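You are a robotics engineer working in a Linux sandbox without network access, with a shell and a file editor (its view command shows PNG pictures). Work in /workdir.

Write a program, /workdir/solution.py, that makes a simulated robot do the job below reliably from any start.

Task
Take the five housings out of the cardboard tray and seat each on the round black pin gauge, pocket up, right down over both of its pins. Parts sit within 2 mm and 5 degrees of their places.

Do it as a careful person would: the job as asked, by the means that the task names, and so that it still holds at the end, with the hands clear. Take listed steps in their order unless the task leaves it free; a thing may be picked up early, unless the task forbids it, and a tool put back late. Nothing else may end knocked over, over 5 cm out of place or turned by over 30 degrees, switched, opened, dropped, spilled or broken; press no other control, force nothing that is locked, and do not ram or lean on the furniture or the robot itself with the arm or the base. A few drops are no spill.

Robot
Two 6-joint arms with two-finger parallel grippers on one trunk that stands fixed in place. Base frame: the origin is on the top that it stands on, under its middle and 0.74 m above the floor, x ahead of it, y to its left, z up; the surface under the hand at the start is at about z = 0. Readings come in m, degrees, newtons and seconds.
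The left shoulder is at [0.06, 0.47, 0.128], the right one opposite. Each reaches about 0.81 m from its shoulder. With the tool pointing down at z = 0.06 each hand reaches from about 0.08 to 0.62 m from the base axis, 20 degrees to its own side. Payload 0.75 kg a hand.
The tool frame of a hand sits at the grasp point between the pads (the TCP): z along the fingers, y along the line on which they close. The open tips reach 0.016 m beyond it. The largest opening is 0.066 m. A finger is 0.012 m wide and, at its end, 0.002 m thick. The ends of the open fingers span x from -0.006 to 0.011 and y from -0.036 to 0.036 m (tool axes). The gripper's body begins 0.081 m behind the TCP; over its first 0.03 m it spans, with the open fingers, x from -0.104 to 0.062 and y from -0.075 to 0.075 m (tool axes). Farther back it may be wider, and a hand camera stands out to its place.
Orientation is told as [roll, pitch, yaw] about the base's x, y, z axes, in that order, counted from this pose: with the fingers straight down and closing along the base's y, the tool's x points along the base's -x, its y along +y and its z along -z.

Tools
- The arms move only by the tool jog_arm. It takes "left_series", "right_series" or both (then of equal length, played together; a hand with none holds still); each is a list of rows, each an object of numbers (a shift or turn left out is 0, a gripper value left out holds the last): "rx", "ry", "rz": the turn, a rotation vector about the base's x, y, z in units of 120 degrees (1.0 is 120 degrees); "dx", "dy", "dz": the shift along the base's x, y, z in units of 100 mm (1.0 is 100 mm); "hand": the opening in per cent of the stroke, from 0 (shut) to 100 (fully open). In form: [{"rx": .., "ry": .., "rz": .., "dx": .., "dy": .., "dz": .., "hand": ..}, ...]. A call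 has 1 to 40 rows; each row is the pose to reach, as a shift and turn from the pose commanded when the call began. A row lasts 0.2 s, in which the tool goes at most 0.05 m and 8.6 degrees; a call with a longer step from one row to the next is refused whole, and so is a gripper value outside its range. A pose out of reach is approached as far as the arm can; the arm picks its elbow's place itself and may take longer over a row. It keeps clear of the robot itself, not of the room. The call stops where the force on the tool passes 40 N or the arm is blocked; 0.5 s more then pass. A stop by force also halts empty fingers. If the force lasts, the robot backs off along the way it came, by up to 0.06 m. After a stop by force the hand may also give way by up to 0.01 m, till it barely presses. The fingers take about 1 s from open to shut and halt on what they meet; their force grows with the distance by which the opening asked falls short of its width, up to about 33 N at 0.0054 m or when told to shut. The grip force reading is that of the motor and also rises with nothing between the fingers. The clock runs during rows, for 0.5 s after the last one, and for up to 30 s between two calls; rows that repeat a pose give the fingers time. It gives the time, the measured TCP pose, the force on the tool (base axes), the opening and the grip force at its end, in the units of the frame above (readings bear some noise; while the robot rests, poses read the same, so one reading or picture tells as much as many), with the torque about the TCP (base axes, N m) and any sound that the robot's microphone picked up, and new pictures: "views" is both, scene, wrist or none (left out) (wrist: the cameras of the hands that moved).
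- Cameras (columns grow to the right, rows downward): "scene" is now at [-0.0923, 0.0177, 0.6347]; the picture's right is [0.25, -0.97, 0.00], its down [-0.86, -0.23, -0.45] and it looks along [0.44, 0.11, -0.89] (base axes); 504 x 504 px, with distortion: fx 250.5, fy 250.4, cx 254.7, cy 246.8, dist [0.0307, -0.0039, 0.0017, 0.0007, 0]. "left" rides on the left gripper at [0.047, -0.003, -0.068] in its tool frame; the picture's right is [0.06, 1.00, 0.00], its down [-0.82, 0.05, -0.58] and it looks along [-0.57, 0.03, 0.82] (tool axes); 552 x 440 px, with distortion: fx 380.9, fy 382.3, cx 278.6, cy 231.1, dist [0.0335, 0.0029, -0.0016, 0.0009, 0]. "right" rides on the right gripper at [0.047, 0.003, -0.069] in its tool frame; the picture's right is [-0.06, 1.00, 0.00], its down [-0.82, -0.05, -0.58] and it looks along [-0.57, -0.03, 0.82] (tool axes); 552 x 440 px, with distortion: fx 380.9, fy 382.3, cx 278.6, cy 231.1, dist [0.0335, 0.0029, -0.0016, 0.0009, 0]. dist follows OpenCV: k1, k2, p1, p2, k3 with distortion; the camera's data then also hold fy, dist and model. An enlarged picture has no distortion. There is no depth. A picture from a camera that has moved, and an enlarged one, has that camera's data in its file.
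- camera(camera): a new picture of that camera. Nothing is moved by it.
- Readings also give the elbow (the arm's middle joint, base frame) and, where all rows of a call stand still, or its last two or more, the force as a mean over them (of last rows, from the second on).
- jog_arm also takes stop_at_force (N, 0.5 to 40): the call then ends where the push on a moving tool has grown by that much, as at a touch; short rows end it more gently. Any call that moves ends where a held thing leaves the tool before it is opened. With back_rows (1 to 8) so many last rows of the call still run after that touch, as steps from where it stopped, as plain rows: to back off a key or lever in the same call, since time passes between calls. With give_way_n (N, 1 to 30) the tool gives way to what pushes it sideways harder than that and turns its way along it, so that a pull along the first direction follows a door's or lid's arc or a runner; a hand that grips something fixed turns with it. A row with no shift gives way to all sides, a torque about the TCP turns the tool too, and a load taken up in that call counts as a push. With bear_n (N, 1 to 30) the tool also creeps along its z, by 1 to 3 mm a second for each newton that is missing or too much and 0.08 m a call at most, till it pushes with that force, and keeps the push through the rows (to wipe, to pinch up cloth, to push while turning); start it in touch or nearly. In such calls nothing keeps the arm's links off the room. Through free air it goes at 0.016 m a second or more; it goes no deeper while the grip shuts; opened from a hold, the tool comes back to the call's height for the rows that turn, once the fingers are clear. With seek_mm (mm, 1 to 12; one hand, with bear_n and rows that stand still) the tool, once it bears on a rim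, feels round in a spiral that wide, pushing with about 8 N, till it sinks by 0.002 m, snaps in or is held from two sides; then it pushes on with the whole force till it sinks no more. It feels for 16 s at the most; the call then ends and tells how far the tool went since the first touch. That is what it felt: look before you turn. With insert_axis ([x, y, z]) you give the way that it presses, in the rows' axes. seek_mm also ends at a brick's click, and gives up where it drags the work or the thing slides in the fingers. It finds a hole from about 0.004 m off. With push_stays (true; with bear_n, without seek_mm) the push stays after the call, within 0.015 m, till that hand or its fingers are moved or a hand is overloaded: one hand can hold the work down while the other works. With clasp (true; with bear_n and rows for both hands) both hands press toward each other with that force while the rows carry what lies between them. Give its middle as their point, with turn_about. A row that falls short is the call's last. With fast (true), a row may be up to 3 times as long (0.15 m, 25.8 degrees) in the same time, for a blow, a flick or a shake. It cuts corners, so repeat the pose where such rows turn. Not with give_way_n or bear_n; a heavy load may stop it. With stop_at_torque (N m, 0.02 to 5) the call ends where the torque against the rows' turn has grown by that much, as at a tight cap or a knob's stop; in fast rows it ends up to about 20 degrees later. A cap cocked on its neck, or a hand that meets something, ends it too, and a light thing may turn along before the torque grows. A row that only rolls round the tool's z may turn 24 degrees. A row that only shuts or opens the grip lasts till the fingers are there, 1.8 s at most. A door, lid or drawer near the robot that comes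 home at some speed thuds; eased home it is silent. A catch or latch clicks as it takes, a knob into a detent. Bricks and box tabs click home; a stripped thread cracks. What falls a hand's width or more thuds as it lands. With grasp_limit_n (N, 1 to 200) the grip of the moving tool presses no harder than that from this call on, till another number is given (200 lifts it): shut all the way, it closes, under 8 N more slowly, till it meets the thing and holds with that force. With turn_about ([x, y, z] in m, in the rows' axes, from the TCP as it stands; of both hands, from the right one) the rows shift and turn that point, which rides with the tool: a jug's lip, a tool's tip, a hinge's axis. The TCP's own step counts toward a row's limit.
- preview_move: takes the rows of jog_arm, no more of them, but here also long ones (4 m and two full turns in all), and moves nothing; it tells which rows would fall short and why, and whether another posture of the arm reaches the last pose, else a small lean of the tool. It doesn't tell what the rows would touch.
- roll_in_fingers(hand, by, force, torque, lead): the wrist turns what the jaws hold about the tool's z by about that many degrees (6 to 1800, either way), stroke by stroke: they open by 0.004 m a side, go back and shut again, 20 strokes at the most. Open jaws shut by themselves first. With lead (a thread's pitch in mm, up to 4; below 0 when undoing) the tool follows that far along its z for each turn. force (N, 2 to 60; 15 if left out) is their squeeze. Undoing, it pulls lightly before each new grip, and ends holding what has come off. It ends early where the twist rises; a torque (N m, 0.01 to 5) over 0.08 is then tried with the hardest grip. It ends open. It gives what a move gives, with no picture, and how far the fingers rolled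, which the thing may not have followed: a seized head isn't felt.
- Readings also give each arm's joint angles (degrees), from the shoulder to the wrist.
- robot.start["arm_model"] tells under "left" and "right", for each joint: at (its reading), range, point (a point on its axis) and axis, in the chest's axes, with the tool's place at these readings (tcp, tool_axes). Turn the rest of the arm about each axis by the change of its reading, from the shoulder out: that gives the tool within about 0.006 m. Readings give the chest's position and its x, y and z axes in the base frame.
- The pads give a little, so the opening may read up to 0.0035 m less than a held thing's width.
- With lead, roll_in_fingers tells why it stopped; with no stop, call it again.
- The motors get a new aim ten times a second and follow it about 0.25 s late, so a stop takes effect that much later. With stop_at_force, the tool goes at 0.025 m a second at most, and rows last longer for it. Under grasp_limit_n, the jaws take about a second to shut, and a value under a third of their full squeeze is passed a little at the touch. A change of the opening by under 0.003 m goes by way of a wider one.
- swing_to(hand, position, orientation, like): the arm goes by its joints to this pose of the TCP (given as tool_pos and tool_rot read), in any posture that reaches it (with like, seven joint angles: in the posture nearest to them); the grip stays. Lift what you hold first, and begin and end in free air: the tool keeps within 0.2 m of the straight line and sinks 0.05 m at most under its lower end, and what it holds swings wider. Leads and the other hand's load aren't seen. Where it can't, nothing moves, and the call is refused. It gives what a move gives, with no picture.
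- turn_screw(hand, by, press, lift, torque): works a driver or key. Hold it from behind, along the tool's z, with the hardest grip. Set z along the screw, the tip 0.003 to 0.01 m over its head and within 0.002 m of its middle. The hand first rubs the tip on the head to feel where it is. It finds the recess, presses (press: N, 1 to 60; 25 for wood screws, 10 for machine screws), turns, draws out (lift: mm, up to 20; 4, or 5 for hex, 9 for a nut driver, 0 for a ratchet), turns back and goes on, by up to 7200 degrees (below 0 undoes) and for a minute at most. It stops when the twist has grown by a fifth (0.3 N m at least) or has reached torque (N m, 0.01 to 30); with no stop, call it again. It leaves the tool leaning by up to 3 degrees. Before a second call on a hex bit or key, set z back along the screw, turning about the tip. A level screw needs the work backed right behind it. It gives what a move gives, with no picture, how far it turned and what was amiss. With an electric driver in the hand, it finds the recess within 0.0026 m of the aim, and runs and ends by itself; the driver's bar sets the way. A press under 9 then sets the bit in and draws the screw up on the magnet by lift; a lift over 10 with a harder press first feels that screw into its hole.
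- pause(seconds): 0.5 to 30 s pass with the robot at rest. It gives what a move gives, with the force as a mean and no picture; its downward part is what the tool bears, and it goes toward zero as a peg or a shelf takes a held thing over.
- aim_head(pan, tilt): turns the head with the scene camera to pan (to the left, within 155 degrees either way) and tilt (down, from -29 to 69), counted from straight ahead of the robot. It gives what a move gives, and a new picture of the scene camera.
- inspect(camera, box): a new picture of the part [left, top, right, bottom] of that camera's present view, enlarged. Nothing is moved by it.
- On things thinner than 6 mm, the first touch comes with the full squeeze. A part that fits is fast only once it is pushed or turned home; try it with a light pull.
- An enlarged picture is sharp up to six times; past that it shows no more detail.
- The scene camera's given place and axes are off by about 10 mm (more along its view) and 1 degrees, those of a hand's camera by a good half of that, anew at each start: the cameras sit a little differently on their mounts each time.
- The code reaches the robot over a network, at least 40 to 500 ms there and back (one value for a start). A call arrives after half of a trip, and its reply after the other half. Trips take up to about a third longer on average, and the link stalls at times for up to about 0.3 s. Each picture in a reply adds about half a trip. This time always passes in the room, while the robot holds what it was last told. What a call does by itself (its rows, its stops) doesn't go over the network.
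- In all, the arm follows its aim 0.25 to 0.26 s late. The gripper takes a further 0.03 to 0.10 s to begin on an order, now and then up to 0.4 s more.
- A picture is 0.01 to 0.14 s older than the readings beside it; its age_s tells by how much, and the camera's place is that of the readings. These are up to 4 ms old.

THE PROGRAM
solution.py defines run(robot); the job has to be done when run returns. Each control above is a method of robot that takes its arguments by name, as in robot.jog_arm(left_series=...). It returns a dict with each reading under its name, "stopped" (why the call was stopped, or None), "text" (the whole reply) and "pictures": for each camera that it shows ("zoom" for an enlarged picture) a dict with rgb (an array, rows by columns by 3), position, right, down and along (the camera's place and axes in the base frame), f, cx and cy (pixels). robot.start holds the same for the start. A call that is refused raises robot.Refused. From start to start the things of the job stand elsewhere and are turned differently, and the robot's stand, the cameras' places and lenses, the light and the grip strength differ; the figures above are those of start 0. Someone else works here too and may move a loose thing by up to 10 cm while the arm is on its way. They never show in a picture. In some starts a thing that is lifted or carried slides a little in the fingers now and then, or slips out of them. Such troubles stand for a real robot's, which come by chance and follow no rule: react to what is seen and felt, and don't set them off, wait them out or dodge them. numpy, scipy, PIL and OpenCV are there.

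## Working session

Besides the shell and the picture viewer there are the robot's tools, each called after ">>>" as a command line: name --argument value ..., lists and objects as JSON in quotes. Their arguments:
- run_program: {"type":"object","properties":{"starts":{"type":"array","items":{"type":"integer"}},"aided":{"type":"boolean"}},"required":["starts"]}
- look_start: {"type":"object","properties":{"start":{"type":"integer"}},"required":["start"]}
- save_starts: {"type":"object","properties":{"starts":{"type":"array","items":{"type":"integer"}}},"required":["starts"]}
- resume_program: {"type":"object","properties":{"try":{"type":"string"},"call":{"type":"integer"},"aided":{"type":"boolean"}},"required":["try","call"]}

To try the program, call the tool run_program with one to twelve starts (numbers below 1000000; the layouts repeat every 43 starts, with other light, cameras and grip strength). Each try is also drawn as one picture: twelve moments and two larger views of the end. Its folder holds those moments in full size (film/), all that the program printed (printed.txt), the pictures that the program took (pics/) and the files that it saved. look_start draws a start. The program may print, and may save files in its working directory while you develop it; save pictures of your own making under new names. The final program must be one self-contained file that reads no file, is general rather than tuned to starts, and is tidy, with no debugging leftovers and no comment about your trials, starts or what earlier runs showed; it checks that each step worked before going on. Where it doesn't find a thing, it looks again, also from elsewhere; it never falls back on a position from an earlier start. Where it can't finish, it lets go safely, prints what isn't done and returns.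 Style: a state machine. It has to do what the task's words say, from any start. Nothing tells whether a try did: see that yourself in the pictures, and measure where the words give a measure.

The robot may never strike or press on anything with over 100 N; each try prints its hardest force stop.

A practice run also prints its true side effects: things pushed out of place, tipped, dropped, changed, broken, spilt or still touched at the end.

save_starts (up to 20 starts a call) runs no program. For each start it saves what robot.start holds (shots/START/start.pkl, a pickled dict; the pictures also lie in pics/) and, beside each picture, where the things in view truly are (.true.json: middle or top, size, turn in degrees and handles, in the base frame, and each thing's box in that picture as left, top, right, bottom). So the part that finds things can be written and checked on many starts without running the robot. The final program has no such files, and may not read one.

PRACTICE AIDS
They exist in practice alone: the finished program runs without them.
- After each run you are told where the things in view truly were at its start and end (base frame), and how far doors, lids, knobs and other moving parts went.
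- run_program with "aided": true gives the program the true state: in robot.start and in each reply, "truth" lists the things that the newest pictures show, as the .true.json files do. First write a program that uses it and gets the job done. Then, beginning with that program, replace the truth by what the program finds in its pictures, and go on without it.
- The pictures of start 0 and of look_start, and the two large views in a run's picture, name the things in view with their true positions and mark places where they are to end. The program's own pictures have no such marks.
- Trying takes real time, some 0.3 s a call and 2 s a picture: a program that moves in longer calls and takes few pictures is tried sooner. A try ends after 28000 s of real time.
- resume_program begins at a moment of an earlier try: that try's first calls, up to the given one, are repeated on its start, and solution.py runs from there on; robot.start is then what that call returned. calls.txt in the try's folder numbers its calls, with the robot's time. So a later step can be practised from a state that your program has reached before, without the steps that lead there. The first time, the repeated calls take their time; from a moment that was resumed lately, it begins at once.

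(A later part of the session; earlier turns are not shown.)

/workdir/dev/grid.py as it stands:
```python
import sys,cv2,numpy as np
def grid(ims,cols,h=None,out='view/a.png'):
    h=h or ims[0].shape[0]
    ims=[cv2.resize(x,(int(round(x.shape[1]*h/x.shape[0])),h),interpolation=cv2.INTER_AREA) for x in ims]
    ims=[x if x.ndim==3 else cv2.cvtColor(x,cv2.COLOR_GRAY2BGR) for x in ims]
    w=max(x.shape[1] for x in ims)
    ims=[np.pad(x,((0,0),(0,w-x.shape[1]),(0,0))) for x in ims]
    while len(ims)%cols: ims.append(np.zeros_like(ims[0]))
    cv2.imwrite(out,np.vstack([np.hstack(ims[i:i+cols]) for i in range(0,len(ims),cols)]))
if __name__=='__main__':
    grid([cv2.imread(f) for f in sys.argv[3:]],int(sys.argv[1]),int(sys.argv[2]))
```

>>> run_program --starts '[384,385,386,387,388,389,390,391,392,393,394,395]'

```text
start 384: the program ran to its end; ended at 672 s after 377 calls; force stops 0; side effects: none; picture: runs/050_start384/film.png
truly, at the start (base frame, m): deburred housing middle [0.331, 0.413, 0.012], turned 14.0 degrees; deburred housing middle [0.428, 0.313, 0.012], turned 10.0 degrees; deburred housing middle [0.307, 0.303, 0.012], turned 169.0 degrees; deburred housing middle [0.425, 0.191, 0.012], turned -92.0 degrees; deburred housing middle [0.35, 0.065, 0.012], turned 91.0 degrees; tagged cardboard tray middle [0.362, 0.221, 0.026], turned -8.0 degrees
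truly, at the end (base frame, m): deburred housing middle [0.299, -0.128, 0.027], turned -108.0 degrees; deburred housing middle [0.34, -0.185, 0.027], turned -180.0 degrees; deburred housing middle [0.232, -0.15, 0.027], turned -36.0 degrees; deburred housing middle [0.299, -0.242, 0.027], turned 108.0 degrees; deburred housing middle [0.232, -0.22, 0.027], turned 36.0 degrees; tagged cardboard tray middle [0.362, 0.22, 0.026], turned -8.0 degrees
take: the housing is no longer where it was
All housings are seated.

start 385: the program ran to its end; ended at 694 s after 372 calls; force stops 0; side effects: none; picture: runs/050_start385/film.png
truly, at the start (base frame, m): deburred housing middle [0.24, 0.274, 0.012], turned -25.0 degrees; deburred housing middle [0.304, 0.17, 0.012], turned -19.0 degrees; deburred housing middle [0.195, 0.105, 0.012], turned -163.0 degrees; deburred housing middle [0.382, 0.054, 0.009], turned 44.0 degrees; deburred housing middle [0.206, -0.046, 0.012], turned -131.0 degrees; tagged cardboard tray middle [0.25, 0.125, 0.026], turned -5.0 degrees; gauging leaflet middle [0.549, -0.105, 0.133], turned -90.0 degrees
truly, at the end (base frame, m): deburred housing middle [0.249, -0.178, 0.027], turned -108.0 degrees; deburred housing middle [0.29, -0.235, 0.027], turned 180.0 degrees; deburred housing middle [0.182, -0.199, 0.027], turned -36.0 degrees; deburred housing middle [0.249, -0.292, 0.027], turned 108.0 degrees; deburred housing middle [0.181, -0.27, 0.027], turned 36.0 degrees; tagged cardboard tray middle [0.25, 0.125, 0.026], turned -5.0 degrees; gauging leaflet middle [0.549, -0.105, 0.133], turned -90.0 degrees
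All housings are seated.

start 386: the program ran to its end; ended at 733 s after 363 calls; force stops 0; side effects: none; picture: runs/050_start386/film.png
truly, at the start (base frame, m): deburred housing middle [0.338, 0.308, 0.012], turned -4.0 degrees; deburred housing middle [0.386, 0.21, 0.012], turned -75.0 degrees; deburred housing middle [0.299, 0.079, 0.012], turned 160.0 degrees; deburred housing middle [0.394, 0.058, 0.012], turned -80.0 degrees; deburred housing middle [0.289, -0.036, 0.012], turned -53.0 degrees; tagged cardboard tray middle [0.336, 0.123, 0.026], turned 4.0 degrees; gauging leaflet middle [0.646, -0.163, 0.133], turned -95.0 degrees
truly, at the end (base frame, m): deburred housing middle [0.349, -0.178, 0.027], turned -108.0 degrees; deburred housing middle [0.39, -0.235, 0.027], turned 180.0 degrees; deburred housing middle [0.282, -0.2, 0.027], turned -36.0 degrees; deburred housing middle [0.349, -0.292, 0.027], turned 108.0 degrees; deburred housing middle [0.282, -0.27, 0.027], turned 36.0 degrees; tagged cardboard tray middle [0.336, 0.123, 0.026], turned 4.0 degrees
take: the housing is no longer where it was
All housings are seated.

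start 387: the program ran to its end; ended at 862 s after 466 calls; force stops 0; side effects: none; picture: runs/050_start387/film.png
truly, at the start (base frame, m): deburred housing middle [0.327, 0.46, 0.012], turned -140.0 degrees; deburred housing middle [0.373, 0.341, 0.012], turned -130.0 degrees; deburred housing middle [0.295, 0.308, 0.012], turned 55.0 degrees; deburred housing middle [0.342, 0.166, 0.012], turned -20.0 degrees; deburred housing middle [0.217, 0.128, 0.012], turned -60.0 degrees; tagged cardboard tray middle [0.325, 0.284, 0.026], turned -15.0 degrees
truly, at the end (base frame, m): deburred housing middle [0.349, -0.078, 0.027], turned -108.0 degrees; deburred housing middle [0.39, -0.135, 0.027], turned 180.0 degrees; deburred housing middle [0.282, -0.1, 0.027], turned -36.0 degrees; deburred housing middle [0.349, -0.192, 0.027], turned 108.0 degrees; deburred housing middle [0.281, -0.17, 0.027], turned 36.0 degrees; tagged cardboard tray middle [0.325, 0.284, 0.026], turned -15.0 degrees; sensor board middle [0.278, -0.778, 0.006], turned 50.0 degrees
carry: the right arm stopped: stopped in row 9 (right hand): the held thing left the tool; the commanded pose is now the measured one
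carry: the left arm stopped: stopped in row 14 (left hand): the held thing left the tool; the commanded pose is now the measured one
carry: the left arm stopped: stopped in row 10 (left hand): the held thing left the tool; the commanded pose is now the measured one
All housings are seated.

start 388: the program ran to its end; ended at 842 s after 419 calls; force stops 0; side effects: none; picture: runs/050_start388/film.png
truly, at the start (base frame, m): deburred housing middle [0.316, -0.333, 0.012], turned -135.0 degrees; deburred housing middle [0.228, -0.251, 0.012], turned 76.0 degrees; deburred housing middle [0.284, -0.186, 0.012], turned -99.0 degrees; deburred housing middle [0.205, -0.108, 0.012], turned -39.0 degrees; deburred housing middle [0.206, 0.002, 0.012], turned -103.0 degrees; tagged cardboard tray middle [0.246, -0.178, 0.026], turned -169.0 degrees
truly, at the end (base frame, m): deburred housing middle [0.218, 0.199, 0.027], turned 144.0 degrees; deburred housing middle [0.151, 0.178, 0.027], turned 72.0 degrees; deburred housing middle [0.218, 0.27, 0.027], turned -144.0 degrees; deburred housing middle [0.11, 0.235, 0.027], turned 0.0 degrees; deburred housing middle [0.152, 0.292, 0.027], turned -72.0 degrees; tagged cardboard tray middle [0.247, -0.177, 0.026], turned -169.0 degrees
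take: the housing is no longer where it was
carry: the left arm stopped: stopped in row 10 (left hand): the held thing left the tool; the commanded pose is now the measured one
carry: the left arm stopped: stopped in row 15 (left hand): the held thing left the tool; the commanded pose is now the measured one
All housings are seated.

start 389: the program ran to its end; ended at 775 s after 387 calls; force stops 0; side effects: none; picture: runs/050_start389/film.png
truly, at the start (base frame, m): deburred housing middle [0.232, 0.361, 0.012], turned -157.0 degrees; deburred housing middle [0.335, 0.29, 0.012], turned 175.0 degrees; deburred housing middle [0.226, 0.268, 0.012], turned -94.0 degrees; deburred housing middle [0.319, 0.152, 0.012], turned -115.0 degrees; deburred housing middle [0.194, 0.158, 0.012], turned 103.0 degrees; tagged cardboard tray middle [0.276, 0.244, 0.026], turned -11.0 degrees
truly, at the end (base frame, m): deburred housing middle [0.299, -0.078, 0.027], turned -108.0 degrees; deburred housing middle [0.34, -0.135, 0.027], turned -179.0 degrees; deburred housing middle [0.232, -0.1, 0.027], turned -36.0 degrees; deburred housing middle [0.232, -0.17, 0.027], turned 36.0 degrees; deburred housing middle [0.299, -0.192, 0.027], turned 108.0 degrees; tagged cardboard tray middle [0.276, 0.244, 0.026], turned -11.0 degrees
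take: the housing is no longer where it was
All housings are seated.

start 390: the program ran to its end; ended at 720 s after 370 calls; force stops 0; side effects: none; picture: runs/050_start390/film.png
truly, at the start (base frame, m): deburred housing middle [0.165, 0.239, 0.012], turned 105.0 degrees; deburred housing middle [0.251, 0.188, 0.012], turned -114.0 degrees; deburred housing middle [0.185, 0.134, 0.012], turned 71.0 degrees; deburred housing middle [0.27, 0.061, 0.012], turned 87.0 degrees; deburred housing middle [0.243, -0.062, 0.012], turned -8.0 degrees; tagged cardboard tray middle [0.221, 0.12, 0.026], turned 1.0 degrees; gauging leaflet middle [0.637, 0.012, 0.133], turned -96.0 degrees
truly, at the end (base frame, m): deburred housing middle [0.349, -0.178, 0.027], turned -108.0 degrees; deburred housing middle [0.39, -0.235, 0.027], turned -180.0 degrees; deburred housing middle [0.282, -0.2, 0.027], turned -36.0 degrees; deburred housing middle [0.349, -0.292, 0.027], turned 108.0 degrees; deburred housing middle [0.282, -0.27, 0.027], turned 36.0 degrees; tagged cardboard tray middle [0.221, 0.12, 0.026], turned 1.0 degrees
All housings are seated.

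start 391: the program ran to its end; ended at 1142 s after 549 calls; force stops 0; side effects: none; picture: runs/050_start391/film.png
truly, at the start (base frame, m): deburred housing middle [0.251, 0.286, 0.012], turned -97.0 degrees; deburred housing middle [0.366, 0.239, 0.012], turned -122.0 degrees; deburred housing middle [0.272, 0.197, 0.012], turned -160.0 degrees; deburred housing middle [0.351, 0.127, 0.012], turned -155.0 degrees; deburred housing middle [0.343, 0.005, 0.012], turned -134.0 degrees; gauging leaflet middle [0.578, 0.027, 0.133], turned -91.0 degrees; tagged cardboard tray middle [0.312, 0.177, 0.026], turned 8.0 degrees
truly, at the end (base frame, m): deburred housing middle [0.299, -0.128, 0.027], turned -108.0 degrees; deburred housing middle [0.34, -0.185, 0.027], turned 180.0 degrees; deburred housing middle [0.232, -0.15, 0.027], turned -36.0 degrees; deburred housing middle [0.298, -0.242, 0.027], turned 108.0 degrees; deburred housing middle [0.231, -0.22, 0.027], turned 36.0 degrees; tagged cardboard tray middle [0.312, 0.177, 0.026], turned 8.0 degrees
take: the housing is no longer where it was
take: the right arm stopped: a pose is out of its reach
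carry: the right arm stopped: stopped in row 15 (right hand): the held thing left the tool; the commanded pose is now the measured one
approach: the right arm stopped: a pose is out of its reach
All housings are seated.

start 392: the program ran to its end; ended at 671 s after 366 calls; force stops 0; side effects: none; picture: runs/050_start392/film.png
truly, at the start (base frame, m): deburred housing middle [0.116, 0.278, 0.012], turned 105.0 degrees; deburred housing middle [0.274, 0.207, 0.012], turned -68.0 degrees; deburred housing middle [0.214, 0.075, 0.012], turned -79.0 degrees; deburred housing middle [0.286, 0.068, 0.012], turned 100.0 degrees; deburred housing middle [0.194, -0.031, 0.012], turned 75.0 degrees; gauging leaflet middle [0.538, -0.09, 0.133], turned -84.0 degrees; tagged cardboard tray middle [0.215, 0.128, 0.026], turned 12.0 degrees
truly, at the end (base frame, m): deburred housing middle [0.248, -0.178, 0.027], turned -108.0 degrees; deburred housing middle [0.29, -0.235, 0.027], turned 180.0 degrees; deburred housing middle [0.182, -0.2, 0.027], turned -36.0 degrees; deburred housing middle [0.249, -0.292, 0.027], turned 108.0 degrees; deburred housing middle [0.182, -0.27, 0.027], turned 36.0 degrees; tagged cardboard tray middle [0.215, 0.128, 0.026], turned 12.0 degrees; gauging leaflet middle [0.538, -0.09, 0.133], turned -84.0 degrees
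All housings are seated.

start 393: the program ran to its end; ended at 709 s after 407 calls; force stops 0; side effects: none; picture: runs/050_start393/film.png
truly, at the start (base frame, m): deburred housing middle [0.366, 0.373, 0.012], turned 163.0 degrees; deburred housing middle [0.388, 0.235, 0.012], turned -22.0 degrees; deburred housing middle [0.159, 0.128, 0.009], turned -78.0 degrees; deburred housing middle [0.411, 0.135, 0.012], turned -28.0 degrees; deburred housing middle [0.338, 0.005, 0.012], turned 162.0 degrees; tagged cardboard tray middle [0.356, 0.192, 0.026], turned -2.0 degrees; gauging leaflet middle [0.62, -0.154, 0.133], turned -102.0 degrees
truly, at the end (base frame, m): deburred housing middle [0.349, -0.178, 0.027], turned -108.0 degrees; deburred housing middle [0.39, -0.235, 0.027], turned 180.0 degrees; deburred housing middle [0.282, -0.199, 0.027], turned -36.0 degrees; deburred housing middle [0.348, -0.292, 0.027], turned 108.0 degrees; deburred housing middle [0.282, -0.27, 0.027], turned 36.0 degrees; tagged cardboard tray middle [0.356, 0.192, 0.026], turned -2.0 degrees; gauging leaflet middle [0.62, -0.154, 0.133], turned -102.0 degrees
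take: the housing is no longer where it was
All housings are seated.

start 394: the program ran to its end; ended at 655 s after 371 calls; force stops 0; side effects: none; picture: runs/050_start394/film.png
truly, at the start (base frame, m): deburred housing middle [0.229, 0.352, 0.012], turned 6.0 degrees; deburred housing middle [0.35, 0.225, 0.012], turned 71.0 degrees; deburred housing middle [0.249, 0.175, 0.012], turned 71.0 degrees; deburred housing middle [0.312, 0.084, 0.012], turned 131.0 degrees; deburred housing middle [0.287, -0.008, 0.012], turned 88.0 degrees; tagged cardboard tray middle [0.285, 0.16, 0.026], turned 1.0 degrees; gauging leaflet middle [0.54, -0.079, 0.133], turned -84.0 degrees
truly, at the end (base frame, m): deburred housing middle [0.249, -0.178, 0.027], turned -108.0 degrees; deburred housing middle [0.29, -0.235, 0.027], turned 180.0 degrees; deburred housing middle [0.181, -0.2, 0.027], turned -36.0 degrees; deburred housing middle [0.248, -0.292, 0.027], turned 108.0 degrees; deburred housing middle [0.181, -0.271, 0.027], turned 36.0 degrees; tagged cardboard tray middle [0.285, 0.16, 0.026], turned 1.0 degrees
take: the housing is no longer where it was
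All housings are seated.

start 395: the program ran to its end; ended at 780 s after 375 calls; force stops 0; side effects: none; picture: runs/050_start395/film.png
truly, at the start (base frame, m): deburred housing middle [0.276, 0.311, 0.012], turned -6.0 degrees; deburred housing middle [0.371, 0.302, 0.012], turned -80.0 degrees; deburred housing middle [0.329, 0.195, 0.012], turned -170.0 degrees; deburred housing middle [0.418, 0.113, 0.012], turned 165.0 degrees; deburred housing middle [0.361, -0.013, 0.012], turned 11.0 degrees; tagged cardboard tray middle [0.334, 0.174, 0.026], turned 14.0 degrees; gauging leaflet middle [0.66, -0.05, 0.133], turned -92.0 degrees
truly, at the end (base frame, m): deburred housing middle [0.349, -0.178, 0.027], turned -108.0 degrees; deburred housing middle [0.39, -0.235, 0.027], turned 180.0 degrees; deburred housing middle [0.282, -0.2, 0.027], turned -36.0 degrees; deburred housing middle [0.349, -0.292, 0.027], turned 108.0 degrees; deburred housing middle [0.282, -0.27, 0.027], turned 36.0 degrees; tagged cardboard tray middle [0.335, 0.174, 0.026], turned 14.0 degrees
All housings are seated.
```

```bash
cd /workdir && md5sum solution.py runs/0{48,49,50}_*/solution.py | cut -c1-32 | sort | uniq -c; cat runs/0{48,49,50}_*/printed.txt | sed 's/stopped in row [0-9]* ([a-z]* hand)//; s/the \(left\|right\) arm/the arm/' | sort | uniq -c; grep -l "left the tool" runs/0{48,49,50}_*/printed.txt | wc -l; python dev/grid.py 4 300 $(for d in runs/050_*; do ls -v $d/pics/*_zoom.png | tail -1; done); sed -n 1,22p solution.py
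```

```text
     37 313e906d7a0062e28c120864032d94e2
     36 All housings are seated.
      1 approach: the arm stopped: a pose is out of its reach
     14 carry: the arm stopped: : the held thing left the tool; the commanded pose is now the measured one
      1 take: the arm stopped: a pose is out of its reach
     19 take: the housing is no longer where it was
8
"""Seat five housings on the pin gauge.

The head camera surveys the bench. A housing that the gauge's arm cannot take across its
diameter is first carried, pinched by its rim, to a free spot. Every grip and every seating
is guided by the hand camera, which measures the parts against models of their edges.
All lengths are in metres and all poses are 4 x 4 matrices.
"""
import itertools
from dataclasses import dataclass

import cv2
import numpy as np
from scipy import ndimage
from scipy.spatial.transform import Rotation

COUNT = 5
DEG = np.pi / 180
IDENTITY = np.eye(4)

# Housing. Origin: on the bore's axis at the underside; x points to the ear.
BODY_RADIUS, POCKET_RADIUS, STEP_RADIUS = 0.0253, 0.02345, 0.0212
HOUSING_HEIGHT, STEP_HEIGHT = 0.017, 0.0093
```

View /workdir/view/a.png

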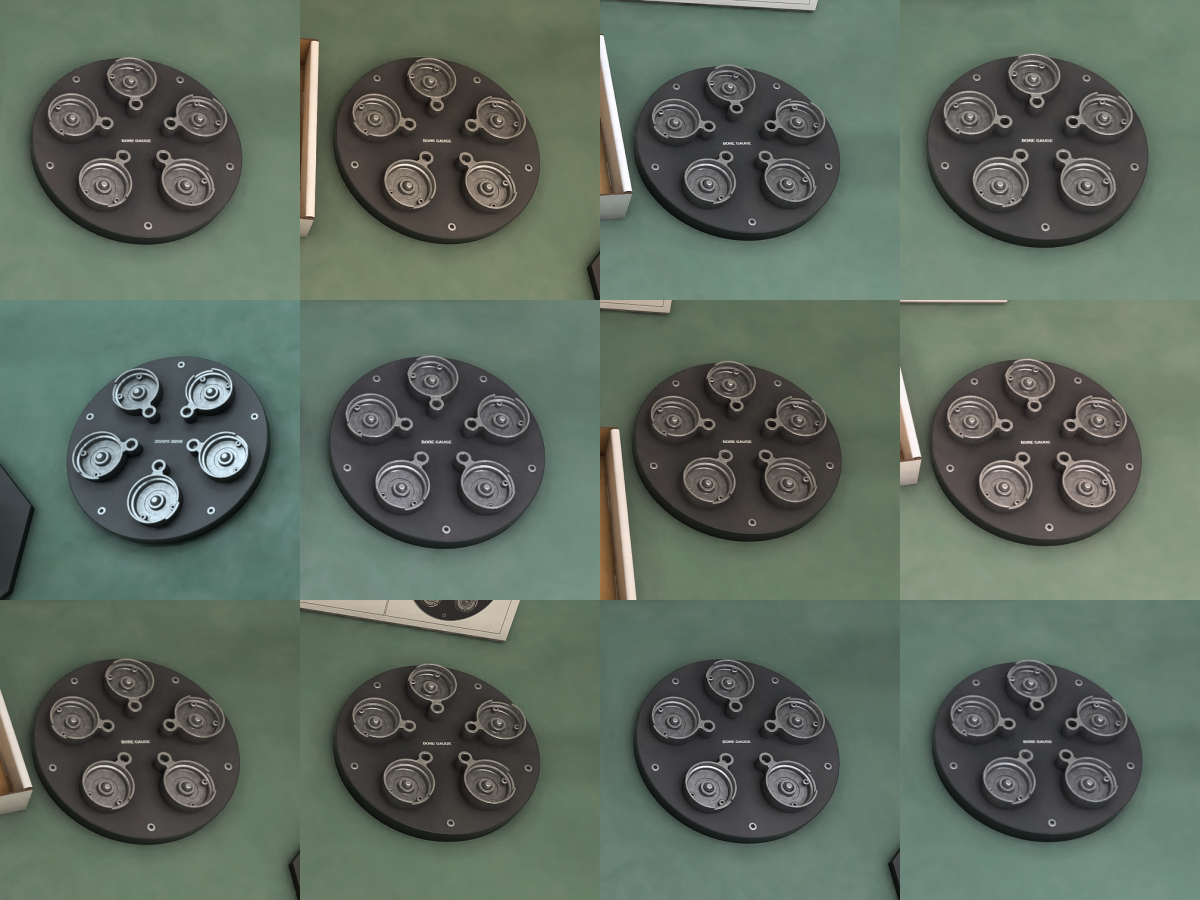

